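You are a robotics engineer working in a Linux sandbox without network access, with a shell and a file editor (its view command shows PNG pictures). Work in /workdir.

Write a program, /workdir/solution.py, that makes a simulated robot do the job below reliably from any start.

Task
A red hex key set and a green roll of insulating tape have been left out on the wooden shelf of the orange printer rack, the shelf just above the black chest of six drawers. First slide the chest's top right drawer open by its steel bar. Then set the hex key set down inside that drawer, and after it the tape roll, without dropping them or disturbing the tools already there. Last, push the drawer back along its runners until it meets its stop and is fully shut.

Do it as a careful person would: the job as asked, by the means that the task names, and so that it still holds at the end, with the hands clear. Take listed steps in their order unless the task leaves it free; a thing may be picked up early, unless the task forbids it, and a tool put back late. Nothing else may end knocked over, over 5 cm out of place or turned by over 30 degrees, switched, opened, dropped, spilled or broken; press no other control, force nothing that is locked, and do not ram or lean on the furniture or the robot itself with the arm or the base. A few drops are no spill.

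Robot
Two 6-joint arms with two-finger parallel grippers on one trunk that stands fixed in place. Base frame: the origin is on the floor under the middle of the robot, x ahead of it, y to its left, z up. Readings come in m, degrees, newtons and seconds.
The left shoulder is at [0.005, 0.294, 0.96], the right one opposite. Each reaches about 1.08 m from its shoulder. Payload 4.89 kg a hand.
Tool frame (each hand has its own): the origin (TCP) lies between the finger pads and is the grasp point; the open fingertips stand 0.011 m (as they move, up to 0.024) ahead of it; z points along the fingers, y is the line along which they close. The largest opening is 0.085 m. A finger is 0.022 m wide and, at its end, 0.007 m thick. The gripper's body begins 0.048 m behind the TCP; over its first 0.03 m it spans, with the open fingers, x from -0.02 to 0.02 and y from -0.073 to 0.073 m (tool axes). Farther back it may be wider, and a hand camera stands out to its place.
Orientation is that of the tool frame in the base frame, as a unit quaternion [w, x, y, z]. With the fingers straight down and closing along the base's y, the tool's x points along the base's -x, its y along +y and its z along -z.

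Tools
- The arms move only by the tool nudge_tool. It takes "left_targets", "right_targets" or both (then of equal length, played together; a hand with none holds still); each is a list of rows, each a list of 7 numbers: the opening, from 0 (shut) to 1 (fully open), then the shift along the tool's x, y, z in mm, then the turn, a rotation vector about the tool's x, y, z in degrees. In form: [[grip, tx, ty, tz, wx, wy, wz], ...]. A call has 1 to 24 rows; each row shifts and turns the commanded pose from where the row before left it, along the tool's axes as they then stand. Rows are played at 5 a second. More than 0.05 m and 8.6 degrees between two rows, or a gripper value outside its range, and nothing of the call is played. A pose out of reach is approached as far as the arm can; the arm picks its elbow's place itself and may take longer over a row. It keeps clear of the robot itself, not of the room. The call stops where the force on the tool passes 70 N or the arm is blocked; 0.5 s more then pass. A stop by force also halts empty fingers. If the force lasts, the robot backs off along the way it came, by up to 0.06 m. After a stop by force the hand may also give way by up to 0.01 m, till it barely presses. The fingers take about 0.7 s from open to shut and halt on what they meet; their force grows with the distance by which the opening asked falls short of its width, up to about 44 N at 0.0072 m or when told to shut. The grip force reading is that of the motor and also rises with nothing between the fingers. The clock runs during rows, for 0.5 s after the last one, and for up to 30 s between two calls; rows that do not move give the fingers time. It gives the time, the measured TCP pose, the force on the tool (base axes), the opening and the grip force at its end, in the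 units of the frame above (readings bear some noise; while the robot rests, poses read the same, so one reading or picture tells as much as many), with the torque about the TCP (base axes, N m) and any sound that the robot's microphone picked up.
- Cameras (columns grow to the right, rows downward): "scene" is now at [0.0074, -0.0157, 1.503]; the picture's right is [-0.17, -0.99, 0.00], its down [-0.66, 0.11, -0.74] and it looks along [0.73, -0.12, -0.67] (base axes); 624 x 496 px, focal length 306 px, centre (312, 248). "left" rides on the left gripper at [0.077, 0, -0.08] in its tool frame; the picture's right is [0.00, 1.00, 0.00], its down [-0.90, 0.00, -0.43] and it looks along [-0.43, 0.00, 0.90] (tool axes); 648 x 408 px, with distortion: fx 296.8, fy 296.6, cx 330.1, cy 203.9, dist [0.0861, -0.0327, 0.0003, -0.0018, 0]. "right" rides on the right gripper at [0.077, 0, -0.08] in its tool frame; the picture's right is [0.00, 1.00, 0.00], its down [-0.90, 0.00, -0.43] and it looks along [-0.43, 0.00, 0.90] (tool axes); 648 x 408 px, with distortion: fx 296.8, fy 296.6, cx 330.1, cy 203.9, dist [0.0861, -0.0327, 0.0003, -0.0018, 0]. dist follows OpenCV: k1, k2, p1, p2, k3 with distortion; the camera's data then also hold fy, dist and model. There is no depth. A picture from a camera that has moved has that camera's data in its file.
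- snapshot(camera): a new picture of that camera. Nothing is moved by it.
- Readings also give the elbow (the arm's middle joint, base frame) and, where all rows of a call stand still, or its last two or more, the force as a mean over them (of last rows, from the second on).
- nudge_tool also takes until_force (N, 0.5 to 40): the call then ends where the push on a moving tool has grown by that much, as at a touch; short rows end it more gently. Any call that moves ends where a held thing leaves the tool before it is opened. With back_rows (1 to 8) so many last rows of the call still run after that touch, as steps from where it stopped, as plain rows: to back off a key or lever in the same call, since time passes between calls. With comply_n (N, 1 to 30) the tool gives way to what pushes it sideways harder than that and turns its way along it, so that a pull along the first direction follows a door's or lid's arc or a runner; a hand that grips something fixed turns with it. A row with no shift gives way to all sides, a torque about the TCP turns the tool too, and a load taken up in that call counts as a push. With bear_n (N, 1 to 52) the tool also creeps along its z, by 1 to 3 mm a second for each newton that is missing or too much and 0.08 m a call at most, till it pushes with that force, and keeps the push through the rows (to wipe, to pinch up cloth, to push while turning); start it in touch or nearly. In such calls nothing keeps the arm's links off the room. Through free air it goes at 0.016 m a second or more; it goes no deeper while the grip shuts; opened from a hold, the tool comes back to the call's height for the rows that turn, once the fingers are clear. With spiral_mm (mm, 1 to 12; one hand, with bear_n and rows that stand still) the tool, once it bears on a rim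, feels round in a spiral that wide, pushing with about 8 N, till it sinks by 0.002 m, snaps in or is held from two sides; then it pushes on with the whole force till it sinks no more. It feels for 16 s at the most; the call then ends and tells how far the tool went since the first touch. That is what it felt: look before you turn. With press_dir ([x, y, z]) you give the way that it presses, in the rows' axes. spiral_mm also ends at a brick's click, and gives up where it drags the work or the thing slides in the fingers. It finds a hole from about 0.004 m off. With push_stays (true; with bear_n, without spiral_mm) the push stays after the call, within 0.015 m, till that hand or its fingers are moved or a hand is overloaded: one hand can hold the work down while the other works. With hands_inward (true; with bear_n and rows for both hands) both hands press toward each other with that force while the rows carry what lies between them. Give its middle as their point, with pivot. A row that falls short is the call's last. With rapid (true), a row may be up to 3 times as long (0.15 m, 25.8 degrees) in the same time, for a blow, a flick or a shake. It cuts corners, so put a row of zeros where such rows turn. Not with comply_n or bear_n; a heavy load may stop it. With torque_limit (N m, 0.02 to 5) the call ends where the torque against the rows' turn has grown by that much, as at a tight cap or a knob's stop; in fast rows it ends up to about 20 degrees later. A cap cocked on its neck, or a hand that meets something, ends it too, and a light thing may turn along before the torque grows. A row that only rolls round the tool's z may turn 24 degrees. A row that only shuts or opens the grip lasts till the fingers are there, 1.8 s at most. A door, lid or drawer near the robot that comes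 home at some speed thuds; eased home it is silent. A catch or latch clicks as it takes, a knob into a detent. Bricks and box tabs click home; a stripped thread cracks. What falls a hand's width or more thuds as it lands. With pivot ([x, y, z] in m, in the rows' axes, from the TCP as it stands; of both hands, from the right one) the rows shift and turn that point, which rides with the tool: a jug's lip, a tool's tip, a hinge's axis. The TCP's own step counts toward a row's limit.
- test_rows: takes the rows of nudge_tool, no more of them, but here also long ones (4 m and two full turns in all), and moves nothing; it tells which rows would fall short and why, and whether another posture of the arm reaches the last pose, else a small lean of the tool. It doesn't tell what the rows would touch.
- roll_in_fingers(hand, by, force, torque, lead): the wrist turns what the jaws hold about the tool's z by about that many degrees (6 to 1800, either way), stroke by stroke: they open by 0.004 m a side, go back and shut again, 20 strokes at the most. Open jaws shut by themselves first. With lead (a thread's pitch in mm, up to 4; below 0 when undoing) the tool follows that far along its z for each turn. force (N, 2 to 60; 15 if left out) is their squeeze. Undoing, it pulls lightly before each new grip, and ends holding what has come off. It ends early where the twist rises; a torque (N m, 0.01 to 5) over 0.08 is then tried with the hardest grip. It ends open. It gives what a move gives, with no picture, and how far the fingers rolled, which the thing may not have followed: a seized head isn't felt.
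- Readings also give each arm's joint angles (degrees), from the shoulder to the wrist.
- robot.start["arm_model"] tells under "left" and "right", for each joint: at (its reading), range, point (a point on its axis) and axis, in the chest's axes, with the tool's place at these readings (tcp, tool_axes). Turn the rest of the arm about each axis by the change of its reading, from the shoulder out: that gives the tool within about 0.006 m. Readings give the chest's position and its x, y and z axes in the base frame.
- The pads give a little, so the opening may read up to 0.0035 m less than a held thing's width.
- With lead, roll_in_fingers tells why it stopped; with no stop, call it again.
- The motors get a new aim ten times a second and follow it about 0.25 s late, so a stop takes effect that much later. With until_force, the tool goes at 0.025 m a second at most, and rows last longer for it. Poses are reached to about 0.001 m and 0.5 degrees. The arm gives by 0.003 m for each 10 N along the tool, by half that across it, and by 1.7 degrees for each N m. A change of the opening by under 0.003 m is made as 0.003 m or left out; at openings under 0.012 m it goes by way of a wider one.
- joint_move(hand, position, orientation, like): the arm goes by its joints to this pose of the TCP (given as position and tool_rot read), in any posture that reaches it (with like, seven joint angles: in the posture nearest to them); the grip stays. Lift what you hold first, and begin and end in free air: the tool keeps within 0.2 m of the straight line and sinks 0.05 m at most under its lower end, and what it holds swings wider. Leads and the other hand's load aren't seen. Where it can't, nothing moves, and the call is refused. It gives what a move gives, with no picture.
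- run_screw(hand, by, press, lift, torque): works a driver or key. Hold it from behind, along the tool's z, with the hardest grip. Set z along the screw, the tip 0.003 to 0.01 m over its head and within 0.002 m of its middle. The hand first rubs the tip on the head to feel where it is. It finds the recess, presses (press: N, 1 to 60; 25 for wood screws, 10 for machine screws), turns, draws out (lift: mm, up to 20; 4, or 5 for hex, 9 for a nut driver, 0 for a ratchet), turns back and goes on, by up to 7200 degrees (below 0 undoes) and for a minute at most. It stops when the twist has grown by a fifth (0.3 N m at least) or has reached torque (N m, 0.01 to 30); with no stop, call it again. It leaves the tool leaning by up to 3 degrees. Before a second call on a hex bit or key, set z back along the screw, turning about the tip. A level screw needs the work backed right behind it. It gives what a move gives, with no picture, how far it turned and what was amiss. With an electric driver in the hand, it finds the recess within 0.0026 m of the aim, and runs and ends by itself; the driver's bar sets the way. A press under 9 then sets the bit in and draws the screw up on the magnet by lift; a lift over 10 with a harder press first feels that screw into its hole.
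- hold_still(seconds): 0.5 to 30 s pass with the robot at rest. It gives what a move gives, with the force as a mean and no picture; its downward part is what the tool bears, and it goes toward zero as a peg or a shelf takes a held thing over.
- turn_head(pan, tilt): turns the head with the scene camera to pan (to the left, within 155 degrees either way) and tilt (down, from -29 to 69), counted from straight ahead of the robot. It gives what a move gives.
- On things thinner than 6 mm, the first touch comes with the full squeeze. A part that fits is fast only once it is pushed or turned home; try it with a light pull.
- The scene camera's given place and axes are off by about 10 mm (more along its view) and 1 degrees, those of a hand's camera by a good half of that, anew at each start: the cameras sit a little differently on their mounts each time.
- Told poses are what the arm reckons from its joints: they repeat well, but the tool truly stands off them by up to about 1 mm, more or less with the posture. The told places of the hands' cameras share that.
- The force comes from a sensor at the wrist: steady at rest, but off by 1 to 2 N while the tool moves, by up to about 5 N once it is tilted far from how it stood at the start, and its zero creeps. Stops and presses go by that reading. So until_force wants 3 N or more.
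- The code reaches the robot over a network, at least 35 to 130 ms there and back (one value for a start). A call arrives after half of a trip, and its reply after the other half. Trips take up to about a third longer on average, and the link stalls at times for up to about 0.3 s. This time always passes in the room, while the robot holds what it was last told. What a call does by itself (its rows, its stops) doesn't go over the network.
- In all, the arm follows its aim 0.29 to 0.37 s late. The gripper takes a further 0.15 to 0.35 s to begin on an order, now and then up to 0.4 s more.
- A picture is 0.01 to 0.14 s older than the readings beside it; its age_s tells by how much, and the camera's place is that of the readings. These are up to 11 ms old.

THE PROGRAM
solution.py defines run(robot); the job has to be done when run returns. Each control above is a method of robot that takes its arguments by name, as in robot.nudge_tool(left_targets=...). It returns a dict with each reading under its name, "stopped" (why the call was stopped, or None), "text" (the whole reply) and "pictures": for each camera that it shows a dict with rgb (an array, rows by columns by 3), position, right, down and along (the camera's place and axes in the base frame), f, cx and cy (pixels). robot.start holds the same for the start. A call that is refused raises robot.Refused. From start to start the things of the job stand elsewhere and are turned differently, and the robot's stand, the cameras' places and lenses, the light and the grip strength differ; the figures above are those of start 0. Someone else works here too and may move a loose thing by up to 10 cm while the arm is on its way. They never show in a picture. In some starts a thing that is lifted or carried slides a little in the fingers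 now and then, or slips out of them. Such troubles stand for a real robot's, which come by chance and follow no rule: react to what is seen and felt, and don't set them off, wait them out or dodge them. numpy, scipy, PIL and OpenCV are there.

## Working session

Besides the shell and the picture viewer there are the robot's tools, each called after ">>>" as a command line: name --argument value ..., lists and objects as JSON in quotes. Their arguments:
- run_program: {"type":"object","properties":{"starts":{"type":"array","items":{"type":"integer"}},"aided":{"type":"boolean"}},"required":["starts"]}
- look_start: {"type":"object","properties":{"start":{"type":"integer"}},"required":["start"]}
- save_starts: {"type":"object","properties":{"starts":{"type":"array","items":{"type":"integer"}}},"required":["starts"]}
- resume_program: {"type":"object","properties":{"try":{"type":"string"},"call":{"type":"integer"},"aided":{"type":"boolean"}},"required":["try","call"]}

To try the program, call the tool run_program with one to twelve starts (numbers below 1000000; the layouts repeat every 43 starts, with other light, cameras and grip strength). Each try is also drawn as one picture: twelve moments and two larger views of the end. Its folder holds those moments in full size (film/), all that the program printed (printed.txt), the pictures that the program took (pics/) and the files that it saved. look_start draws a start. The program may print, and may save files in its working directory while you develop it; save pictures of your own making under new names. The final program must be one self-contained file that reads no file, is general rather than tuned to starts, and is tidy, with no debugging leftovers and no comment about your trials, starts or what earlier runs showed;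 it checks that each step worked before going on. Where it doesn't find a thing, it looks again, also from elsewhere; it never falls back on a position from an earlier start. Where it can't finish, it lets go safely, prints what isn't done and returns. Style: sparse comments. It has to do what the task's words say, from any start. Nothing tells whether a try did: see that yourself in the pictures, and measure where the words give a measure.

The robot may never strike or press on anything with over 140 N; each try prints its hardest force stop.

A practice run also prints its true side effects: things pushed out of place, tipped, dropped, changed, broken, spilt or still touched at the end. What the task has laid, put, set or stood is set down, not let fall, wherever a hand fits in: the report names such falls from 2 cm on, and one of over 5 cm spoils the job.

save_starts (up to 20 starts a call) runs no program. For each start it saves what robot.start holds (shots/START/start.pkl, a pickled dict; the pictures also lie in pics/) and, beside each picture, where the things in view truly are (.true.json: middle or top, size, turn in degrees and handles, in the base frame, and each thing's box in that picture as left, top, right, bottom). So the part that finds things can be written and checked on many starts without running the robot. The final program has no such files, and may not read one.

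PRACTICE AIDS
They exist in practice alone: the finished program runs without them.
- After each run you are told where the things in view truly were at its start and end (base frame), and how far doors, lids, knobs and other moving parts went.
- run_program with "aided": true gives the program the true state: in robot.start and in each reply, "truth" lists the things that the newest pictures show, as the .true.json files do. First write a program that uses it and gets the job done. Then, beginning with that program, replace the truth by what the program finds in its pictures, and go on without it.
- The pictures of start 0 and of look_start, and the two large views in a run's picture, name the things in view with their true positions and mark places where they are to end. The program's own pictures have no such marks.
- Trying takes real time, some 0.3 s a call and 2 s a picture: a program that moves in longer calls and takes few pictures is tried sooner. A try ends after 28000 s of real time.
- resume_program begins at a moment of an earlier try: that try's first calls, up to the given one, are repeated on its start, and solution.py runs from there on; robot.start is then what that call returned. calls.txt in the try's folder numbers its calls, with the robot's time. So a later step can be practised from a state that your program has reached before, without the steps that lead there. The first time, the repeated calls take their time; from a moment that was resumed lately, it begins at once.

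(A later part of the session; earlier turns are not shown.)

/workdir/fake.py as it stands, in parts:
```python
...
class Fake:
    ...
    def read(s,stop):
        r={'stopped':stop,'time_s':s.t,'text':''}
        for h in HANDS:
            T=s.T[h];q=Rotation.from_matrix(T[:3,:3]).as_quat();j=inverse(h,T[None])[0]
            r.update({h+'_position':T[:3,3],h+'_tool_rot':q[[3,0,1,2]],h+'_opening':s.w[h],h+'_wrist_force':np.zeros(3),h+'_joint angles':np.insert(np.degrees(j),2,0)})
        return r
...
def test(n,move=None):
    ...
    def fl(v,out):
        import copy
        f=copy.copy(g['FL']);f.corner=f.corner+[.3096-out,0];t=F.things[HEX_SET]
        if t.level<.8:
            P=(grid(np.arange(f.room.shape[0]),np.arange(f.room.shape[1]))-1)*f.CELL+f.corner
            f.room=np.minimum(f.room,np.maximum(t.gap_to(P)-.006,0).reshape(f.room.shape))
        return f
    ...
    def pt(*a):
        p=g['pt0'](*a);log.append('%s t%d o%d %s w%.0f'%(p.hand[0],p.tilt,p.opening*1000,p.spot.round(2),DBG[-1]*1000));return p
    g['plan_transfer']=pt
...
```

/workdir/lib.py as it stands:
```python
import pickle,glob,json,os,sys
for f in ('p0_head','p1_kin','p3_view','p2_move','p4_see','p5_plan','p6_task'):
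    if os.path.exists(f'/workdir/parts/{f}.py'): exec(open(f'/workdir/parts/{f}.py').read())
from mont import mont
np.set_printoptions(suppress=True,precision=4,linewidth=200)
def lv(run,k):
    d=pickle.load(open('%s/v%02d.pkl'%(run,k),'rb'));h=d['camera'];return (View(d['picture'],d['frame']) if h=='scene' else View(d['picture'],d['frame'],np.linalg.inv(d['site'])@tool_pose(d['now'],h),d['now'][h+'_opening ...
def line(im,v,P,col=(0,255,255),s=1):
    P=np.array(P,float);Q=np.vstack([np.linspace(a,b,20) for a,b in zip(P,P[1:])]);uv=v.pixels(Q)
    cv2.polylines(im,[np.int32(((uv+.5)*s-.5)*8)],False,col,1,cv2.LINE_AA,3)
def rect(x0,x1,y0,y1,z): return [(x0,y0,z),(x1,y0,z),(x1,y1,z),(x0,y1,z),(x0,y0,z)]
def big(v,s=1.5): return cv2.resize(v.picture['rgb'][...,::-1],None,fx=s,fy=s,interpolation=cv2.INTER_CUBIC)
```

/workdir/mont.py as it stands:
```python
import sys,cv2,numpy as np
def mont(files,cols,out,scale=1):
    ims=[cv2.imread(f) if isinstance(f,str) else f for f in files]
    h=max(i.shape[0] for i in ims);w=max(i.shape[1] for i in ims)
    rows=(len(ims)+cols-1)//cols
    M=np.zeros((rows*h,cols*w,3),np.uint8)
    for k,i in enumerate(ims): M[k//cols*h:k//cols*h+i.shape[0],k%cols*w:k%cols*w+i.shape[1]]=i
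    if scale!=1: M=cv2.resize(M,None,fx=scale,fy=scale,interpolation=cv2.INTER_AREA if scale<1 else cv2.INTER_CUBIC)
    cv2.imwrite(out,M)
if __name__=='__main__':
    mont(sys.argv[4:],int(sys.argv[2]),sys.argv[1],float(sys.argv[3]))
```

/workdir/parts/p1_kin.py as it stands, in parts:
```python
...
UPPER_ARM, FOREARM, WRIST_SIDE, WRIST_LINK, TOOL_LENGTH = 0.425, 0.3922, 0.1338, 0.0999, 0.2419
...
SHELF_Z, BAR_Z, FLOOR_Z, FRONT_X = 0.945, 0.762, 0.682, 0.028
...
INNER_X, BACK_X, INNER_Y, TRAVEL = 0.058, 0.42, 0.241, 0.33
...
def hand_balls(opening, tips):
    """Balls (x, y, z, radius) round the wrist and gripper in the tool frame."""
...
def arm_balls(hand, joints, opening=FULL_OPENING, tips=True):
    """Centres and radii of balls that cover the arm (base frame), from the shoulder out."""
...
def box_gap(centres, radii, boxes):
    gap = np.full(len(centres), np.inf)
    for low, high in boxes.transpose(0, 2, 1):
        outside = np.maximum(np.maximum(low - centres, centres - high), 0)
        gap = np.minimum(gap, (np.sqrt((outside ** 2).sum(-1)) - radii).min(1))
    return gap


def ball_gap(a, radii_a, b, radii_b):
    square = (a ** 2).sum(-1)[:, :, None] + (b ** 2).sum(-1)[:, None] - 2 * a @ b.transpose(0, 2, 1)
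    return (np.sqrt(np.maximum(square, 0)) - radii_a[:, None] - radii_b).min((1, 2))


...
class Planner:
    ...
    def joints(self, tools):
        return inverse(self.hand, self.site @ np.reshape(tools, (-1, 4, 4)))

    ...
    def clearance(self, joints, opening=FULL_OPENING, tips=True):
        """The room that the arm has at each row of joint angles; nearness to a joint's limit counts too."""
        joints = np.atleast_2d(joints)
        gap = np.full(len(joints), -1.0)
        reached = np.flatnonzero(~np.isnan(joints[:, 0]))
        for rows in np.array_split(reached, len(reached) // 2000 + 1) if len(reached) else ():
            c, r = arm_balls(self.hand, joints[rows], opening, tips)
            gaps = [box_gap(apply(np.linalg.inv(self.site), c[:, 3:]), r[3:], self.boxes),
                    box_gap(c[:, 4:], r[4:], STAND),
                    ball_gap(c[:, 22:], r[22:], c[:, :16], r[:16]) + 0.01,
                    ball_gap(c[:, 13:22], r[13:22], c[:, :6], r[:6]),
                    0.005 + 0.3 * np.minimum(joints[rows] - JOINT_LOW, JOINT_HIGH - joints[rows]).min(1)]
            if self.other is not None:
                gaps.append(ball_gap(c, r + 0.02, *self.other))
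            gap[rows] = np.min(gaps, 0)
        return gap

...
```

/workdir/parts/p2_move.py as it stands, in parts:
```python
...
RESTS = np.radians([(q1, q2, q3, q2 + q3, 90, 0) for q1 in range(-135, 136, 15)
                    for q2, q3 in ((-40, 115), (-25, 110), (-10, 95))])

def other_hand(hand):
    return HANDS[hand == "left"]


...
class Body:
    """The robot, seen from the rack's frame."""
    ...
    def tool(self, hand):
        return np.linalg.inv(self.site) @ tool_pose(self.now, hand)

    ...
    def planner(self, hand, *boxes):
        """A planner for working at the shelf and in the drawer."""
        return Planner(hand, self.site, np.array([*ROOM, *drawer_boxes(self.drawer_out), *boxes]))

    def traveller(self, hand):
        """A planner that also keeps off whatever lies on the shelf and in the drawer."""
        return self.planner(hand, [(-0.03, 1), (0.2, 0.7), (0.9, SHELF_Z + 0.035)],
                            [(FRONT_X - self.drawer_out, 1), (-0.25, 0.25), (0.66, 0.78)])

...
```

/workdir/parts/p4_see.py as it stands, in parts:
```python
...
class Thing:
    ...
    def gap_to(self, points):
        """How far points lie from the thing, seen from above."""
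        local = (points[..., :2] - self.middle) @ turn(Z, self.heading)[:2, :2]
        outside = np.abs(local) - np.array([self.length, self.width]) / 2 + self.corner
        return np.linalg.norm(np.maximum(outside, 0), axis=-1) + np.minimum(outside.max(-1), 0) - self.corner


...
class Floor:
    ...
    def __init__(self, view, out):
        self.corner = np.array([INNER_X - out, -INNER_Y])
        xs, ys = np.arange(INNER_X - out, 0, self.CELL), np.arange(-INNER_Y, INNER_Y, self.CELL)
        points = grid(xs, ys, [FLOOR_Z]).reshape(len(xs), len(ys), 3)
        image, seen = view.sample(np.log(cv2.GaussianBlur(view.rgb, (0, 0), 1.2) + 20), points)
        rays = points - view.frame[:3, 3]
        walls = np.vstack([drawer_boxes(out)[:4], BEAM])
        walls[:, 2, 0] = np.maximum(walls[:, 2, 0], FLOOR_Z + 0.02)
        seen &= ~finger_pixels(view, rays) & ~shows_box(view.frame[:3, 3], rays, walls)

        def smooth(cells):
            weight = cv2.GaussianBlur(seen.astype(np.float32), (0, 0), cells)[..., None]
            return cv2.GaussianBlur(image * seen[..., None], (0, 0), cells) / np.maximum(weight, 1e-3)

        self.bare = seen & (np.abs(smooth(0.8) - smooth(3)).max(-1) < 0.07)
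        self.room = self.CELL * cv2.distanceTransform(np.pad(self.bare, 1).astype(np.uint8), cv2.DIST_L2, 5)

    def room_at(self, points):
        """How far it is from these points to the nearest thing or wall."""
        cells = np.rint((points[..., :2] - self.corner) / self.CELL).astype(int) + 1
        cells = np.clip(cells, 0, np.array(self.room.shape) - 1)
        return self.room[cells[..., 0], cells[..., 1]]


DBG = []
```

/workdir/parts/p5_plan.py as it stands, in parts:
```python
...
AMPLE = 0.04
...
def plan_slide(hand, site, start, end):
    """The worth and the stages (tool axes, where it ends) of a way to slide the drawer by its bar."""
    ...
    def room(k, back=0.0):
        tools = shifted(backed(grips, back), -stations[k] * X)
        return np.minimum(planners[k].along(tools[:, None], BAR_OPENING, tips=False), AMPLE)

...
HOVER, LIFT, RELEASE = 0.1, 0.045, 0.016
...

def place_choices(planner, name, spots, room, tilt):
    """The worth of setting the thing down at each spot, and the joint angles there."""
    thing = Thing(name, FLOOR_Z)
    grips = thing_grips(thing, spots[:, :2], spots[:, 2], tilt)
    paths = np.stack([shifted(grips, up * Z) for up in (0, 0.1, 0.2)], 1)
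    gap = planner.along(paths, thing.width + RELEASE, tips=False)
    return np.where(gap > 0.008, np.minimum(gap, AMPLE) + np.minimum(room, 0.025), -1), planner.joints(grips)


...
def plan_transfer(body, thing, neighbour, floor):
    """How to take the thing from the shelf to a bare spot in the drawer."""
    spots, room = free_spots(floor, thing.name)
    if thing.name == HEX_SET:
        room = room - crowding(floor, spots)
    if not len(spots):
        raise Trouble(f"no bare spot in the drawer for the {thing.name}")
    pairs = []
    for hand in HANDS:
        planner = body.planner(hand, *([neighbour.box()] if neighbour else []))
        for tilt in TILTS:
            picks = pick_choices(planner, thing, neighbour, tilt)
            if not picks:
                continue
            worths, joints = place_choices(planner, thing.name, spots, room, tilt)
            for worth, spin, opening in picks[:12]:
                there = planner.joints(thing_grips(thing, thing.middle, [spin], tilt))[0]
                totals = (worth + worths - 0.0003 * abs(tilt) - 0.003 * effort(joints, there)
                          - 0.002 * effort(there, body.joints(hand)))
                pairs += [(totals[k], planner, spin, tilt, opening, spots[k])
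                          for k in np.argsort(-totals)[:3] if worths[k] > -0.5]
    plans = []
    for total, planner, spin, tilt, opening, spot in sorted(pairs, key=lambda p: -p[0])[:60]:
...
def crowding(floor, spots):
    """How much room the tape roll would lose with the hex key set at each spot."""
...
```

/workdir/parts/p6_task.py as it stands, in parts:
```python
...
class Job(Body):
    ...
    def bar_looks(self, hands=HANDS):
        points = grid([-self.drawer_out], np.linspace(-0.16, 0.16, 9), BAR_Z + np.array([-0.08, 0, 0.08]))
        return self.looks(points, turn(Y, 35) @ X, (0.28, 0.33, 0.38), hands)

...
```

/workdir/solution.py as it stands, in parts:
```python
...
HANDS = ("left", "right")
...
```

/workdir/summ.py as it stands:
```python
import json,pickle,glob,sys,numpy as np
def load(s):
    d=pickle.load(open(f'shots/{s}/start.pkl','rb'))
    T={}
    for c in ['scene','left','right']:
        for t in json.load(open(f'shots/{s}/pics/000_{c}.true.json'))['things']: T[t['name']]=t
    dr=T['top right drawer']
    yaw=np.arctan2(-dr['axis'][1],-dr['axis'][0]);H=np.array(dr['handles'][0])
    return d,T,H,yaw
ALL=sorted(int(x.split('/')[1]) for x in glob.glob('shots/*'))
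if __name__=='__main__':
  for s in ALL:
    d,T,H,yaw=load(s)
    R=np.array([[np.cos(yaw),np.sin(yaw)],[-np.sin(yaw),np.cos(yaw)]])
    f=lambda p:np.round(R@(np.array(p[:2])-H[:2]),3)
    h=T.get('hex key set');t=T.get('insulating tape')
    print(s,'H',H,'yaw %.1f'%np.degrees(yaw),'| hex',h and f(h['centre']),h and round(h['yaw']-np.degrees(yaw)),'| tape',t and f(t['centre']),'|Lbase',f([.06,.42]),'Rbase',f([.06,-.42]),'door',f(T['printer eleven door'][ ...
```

View /workdir/v/a.png

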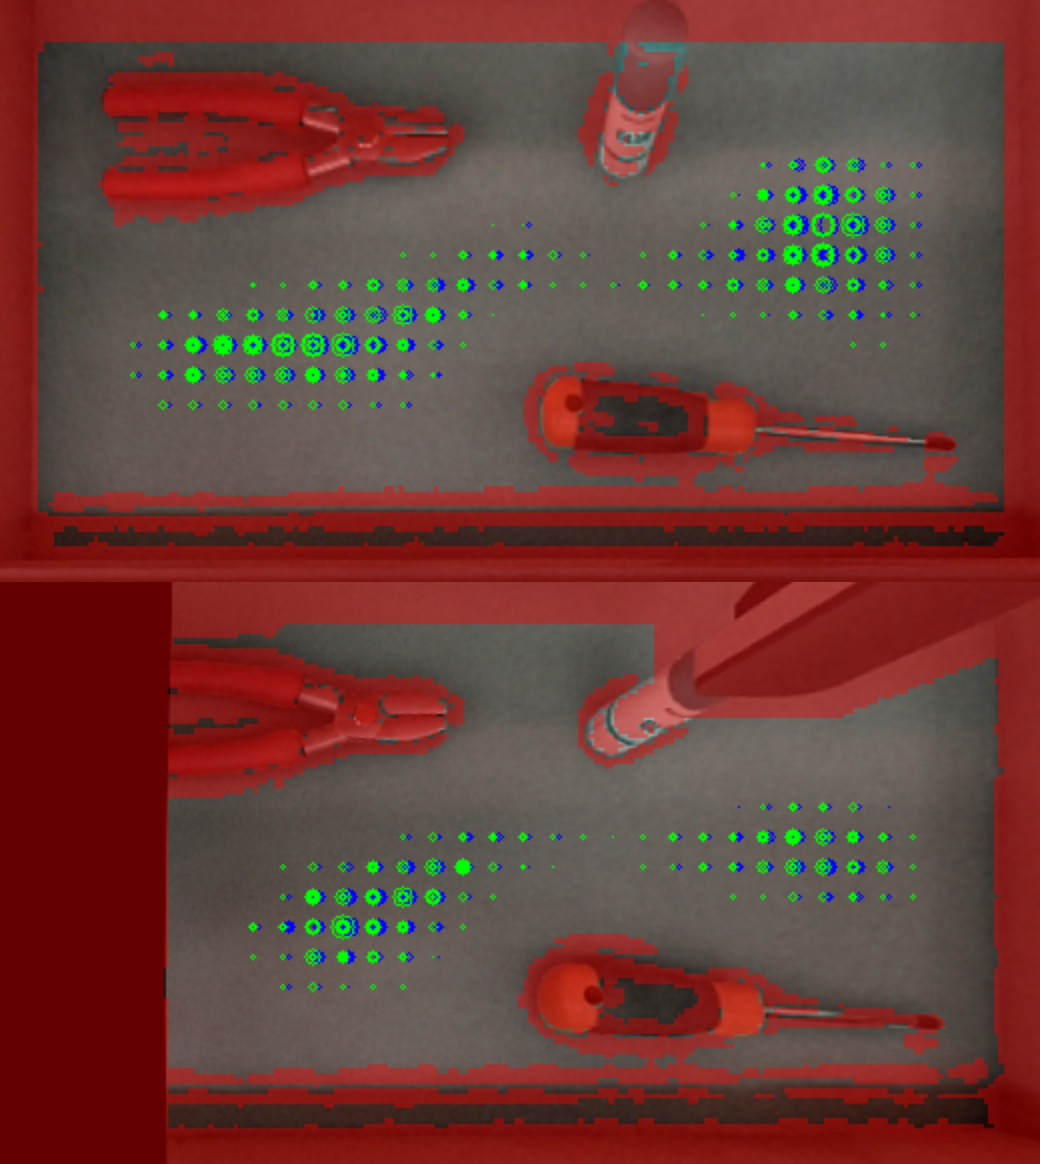

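```bash
cd /workdir && cat > t_ov.py <<'E'
from lib import *
ims=[]
for k in (6,8):
    v,d=lv('runs/007_start0',k);s=2;im=big(v,s);im=np.uint8(255*(im/255)**.7);o=.3096
    line(im,v,rect(INNER_X-o,0,-INNER_Y,INNER_Y,FLOOR_Z),s=s);line(im,v,rect(FRONT_X-o,INNER_X-o,-.27,.27,.794),(0,255,0),s=s);print(v.frame[:3,3]);ims.append(im)
mont(ims,1,'v/a.png')
E
python3 t_ov.py
```

```text
[-0.2416  0.0009  1.0662]
[-0.215   0.001   0.9508]
```

View /workdir/v/a.png

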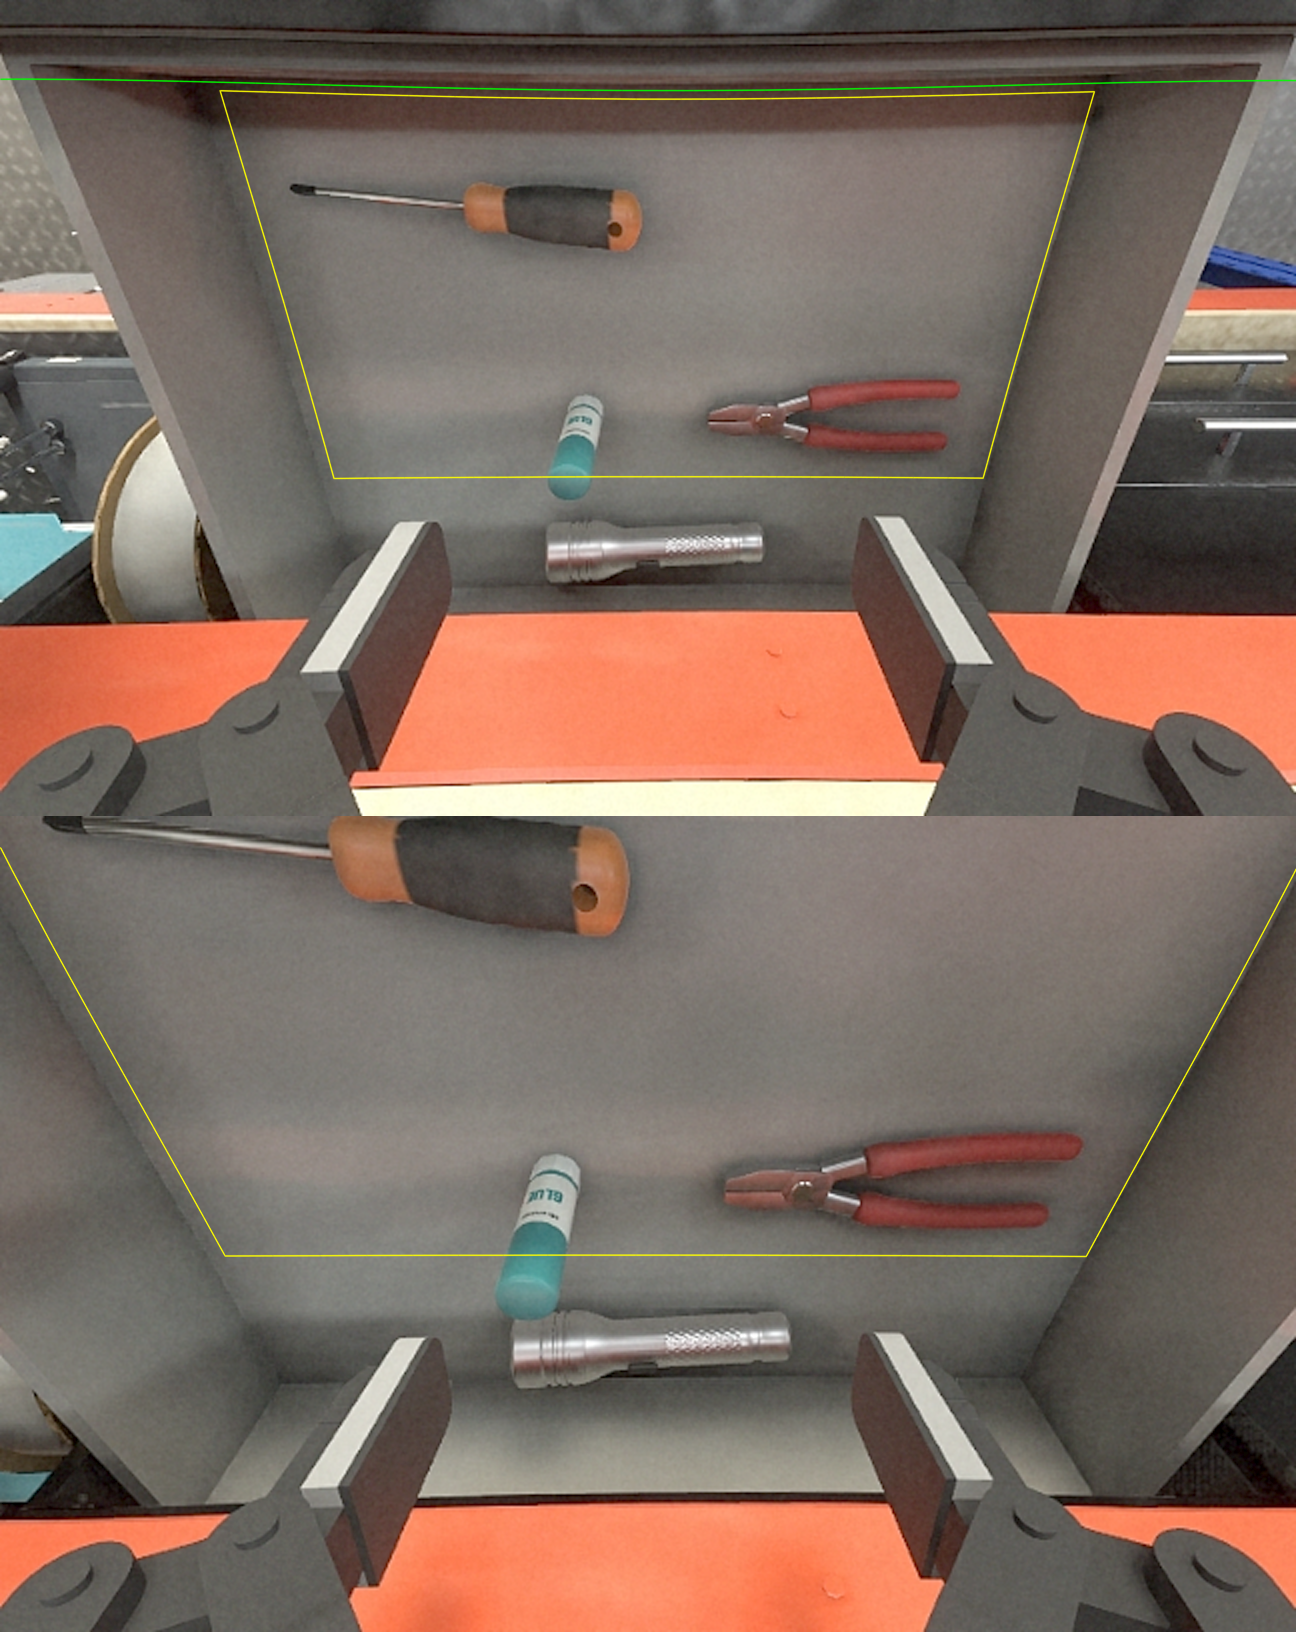

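```bash
cd /workdir && python3 - <<'E'
s=open('parts/p4_see.py').read()
a=s.index("        self.bare = seen &");b=s.index("DBG = []")
s=s[:a]+'''        bare = seen & (np.abs(smooth(0.8) - smooth(3)).max(-1) < 0.07)
        by_wall = (points[..., 0] < xs[0] + 0.035) | (np.abs(points[..., 1]) > INNER_Y - 0.015)
        self.room, self.room_from_tools = (
            self.CELL * cv2.distanceTransform(free.astype(np.uint8), cv2.DIST_L2, 5)
            for free in (np.pad(bare, 1), np.pad(bare | by_wall, 1, constant_values=True)))

    def room_at(self, points, walls=True):
        """How far it is from these points to the nearest thing, unseen part or wall."""
        cells = np.rint((points[..., :2] - self.corner) / self.CELL).astype(int) + 1
        cells = np.clip(cells, 0, np.array(self.room.shape) - 1)
        return (self.room if walls else self.room_from_tools)[cells[..., 0], cells[..., 1]]


'''+s[b:]
open('parts/p4_see.py','w').write(s)
s=open('parts/p5_plan.py').read()
s=s.replace("def place_choices(planner, name, spots, room, tilt):","def place_choices(planner, floor, name, spots, room, tilt):")
s=s.replace('''    return np.where(gap > 0.008, np.minimum(gap, AMPLE) + np.minimum(room, 0.025), -1), planner.joints(grips)
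''','''    # A tool in the drawer may stand as high as its sides, so the hand's body keeps off them too.
    balls = hand_balls(thing.width + RELEASE, tips=False)
    centres = np.einsum("nij,kj->nki", grips[:, :3, :3], balls[:, :3]) + grips[:, None, :3, 3]
    beside = floor.room_at(centres, walls=False)
    spare = (np.hypot(beside, np.maximum(centres[..., 2] - FLOOR_Z - 0.09, 0)) - balls[:, 3]).min(1)
    worth = np.minimum(gap, 0.03) + np.minimum(room, 0.025) + np.minimum(spare, 0.02) + 2 * np.minimum(spare - 0.005, 0)
    return np.where(gap > 0.008, worth, -1), planner.joints(grips)
''')
s=s.replace("place_choices(planner, thing.name,","place_choices(planner, floor, thing.name,")
s=s.replace('''        room = room - crowding(floor, spots)''','''        room = np.minimum(room, 0.025) - crowding(floor, spots)''')
open('parts/p5_plan.py','w').write(s)
s=open('parts/p1_kin.py').read()
s=s.replace('''            if self.other is not None:''','''            if self.other is not None:''')
s=s.replace('''            gaps = [box_gap(apply''','''            q = joints[rows].T
            outreach = UPPER_ARM * np.sin(q[1]) + FOREARM * np.sin(q[1] + q[2]) + WRIST_LINK * np.cos(q[1] + q[2] - q[3])
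            gaps = [outreach - 0.16, box_gap(apply''')
open('parts/p1_kin.py','w').write(s)
s=open('parts/p2_move.py').read()
s=s.replace("((-40, 115), (-25, 110), (-10, 95))","((-30, 110), (-15, 100), (0, 85))")
open('parts/p2_move.py','w').write(s)
s=open('fake.py').read()
s=s.replace("            f.room=np.minimum(f.room,np.maximum(t.gap_to(P)-.006,0).reshape(f.room.shape))","            g2=np.maximum(t.gap_to(P)-.006,0).reshape(f.room.shape);f.room=np.minimum(f.room,g2);f.room_from_tools=np.minimum(f.room_from_tools,g2)")
s=s.replace("p.spot.round(2)","(p.spot*[100,100,1]).round().astype(int)")
open('fake.py','w').write(s)
E
export OMP_NUM_THREADS=1 OPENBLAS_NUM_THREADS=1; (python3 fake.py $(seq 0 21) > /tmp/f1.txt 2>&1 &  python3 fake.py $(seq 22 42) > /tmp/f2.txt 2>&1; wait); cat /tmp/f1.txt /tmp/f2.txt
```

```text
0 | cpu 12 t 142 min 14 | l [(0, 5, 180, 0.15), (0, 50, 180, 0.31)] w32 | l t0 o66 [-15  10  60] w123 | l t24 o85 [ -9 -17 120] w78
no place to rest the right arm
no place to rest the right arm
no place to rest the right arm
Not done: the drawer's bar was not found
1 | cpu 43 t 28 min 24
2 | cpu 6 t 145 min 21 | l [(-30, 5, 0, 0.27), (-15, 50, 0, 0.31)] w26 | l t-12 o66 [-15   6 300] w103 | l t-12 o85 [-17  18 120] w66
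3 | cpu 4 t 131 min 10 | r [(0, 0, 0, 0.08), (0, 35, 0, 0.31)] w45 | r t0 o66 [-15  10  60] w120 | r t-24 o85 [-11 -18 270] w73
     ('right', array([-0.11, -0.18,  0.87]), array([-39.,  44.,  76., 136., 108.,  49.]))
4 | cpu 7 t 149 min 22 | l [(-15, 0, 0, 0.12), (-15, 50, 0, 0.31)] w31 | l t0 o54 [-15  10  60] w106 | l t12 o85 [-12 -11 150] w75
5 | cpu 6 t 145 min 11 | l [(-30, 5, 0, 0.27), (-15, 50, 0, 0.31)] w26 | l t-12 o54 [-15   6 300] w75 | l t-12 o85 [-17  18 120] w53
6 | cpu 7 t 147 min 18 | r [(0, 5, 0, 0.08), (0, 50, 0, 0.31)] w32 | l t24 o66 [-15  12 240] w101 | l t-12 o85 [-11  -2 330] w61
7 | cpu 10 t 136 min 15 | l [(0, 0, 180, 0.08), (0, 50, 180, 0.31)] w33 | l t0 o66 [-15  10  60] w123 | l t12 o85 [-11 -14 120] w92
8 | cpu 15 t 149 min 22 | r [(0, 5, 0, 0.08), (0, 50, 0, 0.31)] w32 | l t0 o54 [-15  10  60] w95 | l t-12 o85 [-11  -2 330] w62
9 | cpu 7 t 154 min 9 | l [(-15, 0, 0, 0.12), (-15, 50, 0, 0.31)] w31 | l t0 o66 [-15  10  60] w92 | l t12 o85 [-12 -11 150] w74
     ('left', array([0.11, 0.48, 1.06]), array([ 4., 43., 43., 86., 90.,  3.]))
10 | cpu 5 t 137 min 14 | r [(0, -8, 0, 0.12), (0, 20, 0, 0.31)] w53 | l t12 o46 [-15  10 150] w93 | r t24 o85 [ -9 -17 120] w67
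11 | cpu 4 t 131 min 22 | r [(15, -8, 0, 0.08), (15, 20, 0, 0.31)] w45 | r t-12 o66 [-15   6 300] w107 | r t12 o85 [-11 -14 120] w96
12 | cpu 7 t 155 min 22 | r [(0, 5, 0, 0.08), (0, 50, 0, 0.31)] w32 | l t0 o54 [-15  10  60] w99 | l t-12 o85 [-11  -2 330] w62
13 | cpu 8 t 157 min 25 | r [(0, 5, 180, 0.08), (0, 50, 180, 0.31)] w32 | l t0 o66 [-15  10  60] w123 | l t-12 o85 [-11  -2 330] w47
14 | cpu 5 t 139 min 14 | r [(0, 0, 0, 0.08), (15, 35, 0, 0.31)] w44 | r t12 o66 [-15  10 240] w100 | r t24 o85 [ -9 -17 120] w88
15 | cpu 9 t 144 min 14 | r [(-30, -8, 0, 0.15), (0, 20, 0, 0.31)] w50 | r t-24 o66 [-14   6 300] w79 | r t24 o85 [ -9 -17 120] w77
16 | cpu 3 t 137 min 14 | r [(15, -8, 0, 0.08), (15, 20, 0, 0.31)] w45 | r t12 o66 [-15  10 240] w112 | r t24 o85 [ -9 -17 120] w81
17 | cpu 5 t 145 min 14 | r [(0, -8, 180, 0.12), (-15, 35, 180, 0.31)] w44 | l t24 o66 [-15  12 270] w105 | l t24 o85 [ -9 -17 120] w77
18 | cpu 5 t 157 min 10 | r [(15, 5, 0, 0.04), (30, 35, 0, 0.31)] w21 | r t12 o66 [-15  10 240] w108 | r t-36 o74 [-11 -18 270] w24
     ('right', array([-0.11, -0.17,  0.87]), array([-23.,  32., 104., 151., 123.,  63.]))
19 | cpu 4 t 138 min 22 | r [(0, -8, 0, 0.08), (-30, 35, 0, 0.31)] w38 | l t-12 o66 [-15   6 300] w99 | l t24 o85 [-17  18 300] w49
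no place to rest the right arm
no place to rest the right arm
no place to rest the right arm
Not done: the drawer's bar was not found
20 | cpu 35 t 28 min 25
21 | cpu 8 t 147 min 14 | r [(-30, -8, 0, 0.15), (0, 20, 0, 0.31)] w50 | r t24 o66 [-15  12 270] w95 | r t24 o85 [ -9 -17 120] w90
22 | cpu 4 t 140 min 14 | l [(-45, 5, 180, 0.08), (-15, 20, 180, 0.31)] w19 | l t12 o66 [-15  12 240] w115 | l t-12 o85 [-12   4 330] w25
23 | cpu 4 t 130 min 8 | r [(-15, 0, 0, 0.27), (0, 5, 0, 0.31)] w45 | r t36 o66 [-15  13 270] w99 | r t-36 o85 [-11 -18 270] w42
     ('right', array([-0.11, -0.17,  0.7 ]), array([ 11.,  88.,  18., 129., 119.,  50.]))
24 | cpu 4 t 117 min 14 | r [(0, 5, 0, 0.08), (15, 20, 0, 0.31)] w37 | r t0 o66 [-15  10  60] w104 | r t24 o85 [ -9 -17 120] w85
25 | cpu 5 t 122 min 14 | r [(0, 0, 0, 0.08), (15, 35, 0, 0.31)] w44 | r t0 o66 [-15  10  60] w98 | r t24 o85 [ -9 -17 120] w87
26 | cpu 3 t 133 min 8 | r [(0, 0, 0, 0.08), (0, 50, 0, 0.31)] w33 | l t-12 o66 [-15   6 300] w93 | l t12 o85 [-15  18 240] w72
     ('left', array([-0.15,  0.17,  0.7 ]), array([ 34.,  69.,  47., 115., 102., -86.]))
Traceback (most recent call last):
  File "/workdir/fake.py", line 84, in <module>
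    for n in [int(a) for a in sys.argv[1:]] or range(43): test(n,None if mv is None else mv*100+n)
                                                          ~~~~^^^^^^^^^^^^^^^^^^^^^^^^^^^^^^^^^^^^
  File "/workdir/fake.py", line 56, in test
    F=Fake(n,move);g=lib.__dict__;log=[]
  File "/workdir/fake.py", line 13, in __init__
    c=apply(I,np.array(T[k]['centre']));s.things[nm]=Thing(nm,SHELF_Z,c[0],c[1],T[k]['yaw']-np.degrees(yaw))
                       ~^^^
KeyError: 'hex key set'
```

```bash
cd /workdir && cat > t.py <<'E'
from fake import *
F=Fake(1);j=Job(F);j.site=F.site
print(F.site[:3,3],[np.degrees(j.joints(h)).round() for h in HANDS],[j.tool(h)[:3,3] for h in HANDS])
for h in HANDS:
    P=j.traveller(h);print(h,P.clearance(j.joints(h)),plan_slide(h,F.site,0,.31)[0])
    print((P.clearance(RESTS)*1000).round().reshape(-1,3).T)
    o=other_hand(h);P.other=arm_balls(o,j.joints(o));print(P.clearance(j.joints(h)))
    print((P.clearance(RESTS)*1000).round().reshape(-1,3).T)
E
python3 t.py; ls shots/27 shots/27/pics; python3 summ.py | sed -n 28p
```

```text
[ 0.769 -0.295  0.   ] [array([27.,  5., 78., 83., 90., 27.]), array([-10.,   1.,  80.,  81.,  90., -10.])] [array([-0.2986,  0.356 ,  1.1881]), array([-0.1986, -0.0816,  1.2032])]
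left [0.1226] 0.026070594048231217
[[114. 114. 108.  86.  81.  49.  50.  67.  97. 114. 114. 114.  68.  -2.  -9.  16.  61. 114. 114.]
 [124. 124. 124. 124. 124. 117.  94.  93. 105. 124. 124. 124.  67.   6. -50. -50. -12.  42.  88.]
 [124. 124. 124. 124. 124. 124. 124. 118. 124. 124. 124. 124. 124.  27. -49. -57. -59. -47.  54.]]
[0.1226]
[[114. 114. 108.  86.  81.  49.  50.  67.  97. 114. 114. 114.  68.  -2.  -9.  16.  61. 114. 114.]
 [124. 124. 124. 124. 124. 117.  94.  93. 105. 124. 124. 124.  67.   6. -50. -50. -12.  42.  88.]
 [124. 124. 124. 124. 124. 124. 124. 118. 124. 124. 124. 124. 124.  27. -49. -57. -59. -47.  54.]]
right [0.1117] 0.02294744799953812
[[114. 114. 108.  86.  81.  49.  50.  67.  97. 114. 114. 114.  68.  -2.  -9.  16.  61. 114. 114.]
 [124. 124. 124. 124. 124. 117.  94.  93. 105. 124. 124. 124.  67.   6. -50. -50. -12.  42.  88.]
 [124. 124. 124. 124. 124. 124. 124. 124. 112. 124. 124. 124. 124.  27. -49. -57. -59. -47.  54.]]
[0.1117]
[[114. 114. 108.  86.  81.  49.  50.  67.  97. 114. 114. 114.  68.  -2.  -9.  16.  61. 114. 114.]
 [124. 124. 124. 124. 124. 117.  94.  93. 105. 124. 111.  80.  67.   6. -50. -50. -12.  42.  88.]
 [124. 124. 124. 124. 124. 124. 124. 124. 112. 124.  57. -12. -27.  27. -49. -57. -59. -47.  54.]]
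shots/27:
pics
start.pkl

shots/27/pics:
000_left.json
000_left.png
000_left.true.json
000_right.json
000_right.png
000_right.true.json
000_scene.json
000_scene.png
000_scene.true.json
27 H [ 0.919 -0.245  0.762] yaw -0.0 | hex None None | tape [0.048 0.293] |Lbase [-0.859  0.665] Rbase [-0.859 -0.175] door None L [-0.542  0.335] R [-0.43  -0.029]
```

```bash
cd /workdir && cat > t.py <<'E'
from fake import *
F=Fake(1);j=Job(F);j.site=F.site
def mw(self,hand,tools):
    other = other_hand(hand)
    joints = self.planner(hand).joints(tools);print(np.degrees(joints).round())
    centres, radii = arm_balls(hand, joints[~np.isnan(joints[:, 0])])
    rests = np.vstack([self.joints(other), RESTS])
    own = arm_balls(other, rests)
    gaps = np.min([ball_gap(*own, c[None], radii) for c in centres], 0)
    print((gaps[1:]*1000).round().reshape(-1,3).T);raise SystemExit
Body.make_way=mw
for v in j.bar_looks(['left']): pass
E
python3 t.py
```

```text
[[ 28.   6.  78.  85.  91.  28.]
 [ 30.  10.  77.  91.  93.  32.]
 [ 32.  13.  77.  97.  95.  35.]
 [ 34.  17.  76. 103.  98.  39.]
 [ 36.  20.  76. 109. 100.  43.]
 [ 38.  23.  75. 115. 102.  47.]
 [ 41.  27.  75. 120. 104.  50.]
 [ 43.  30.  75. 126. 107.  54.]
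 [ 45.  33.  74. 132. 109.  58.]
 [ 47.  37.  74. 138. 111.  61.]
 [ 49.  40.  73. 144. 113.  65.]
 [ 51.  43.  73. 150. 116.  69.]
 [ 52.  45.  73. 152. 116.  70.]]
[[ 99.  76.  76.  91. 117. 122. 140.  94.  14.  -7.  30.  68.  96.  75. 110. 185. 256. 270. 270.]
 [193. 159. 134. 121. 121. 134. 140. 148.  63. -36. -51. -12.  36. -17.  15. 109. 187. 244. 270.]
 [256. 220. 186. 157. 137. 130. 138. 147. 120.  25. -55. -65. -24. -83. -63.  57. 141. 228. 270.]]
```

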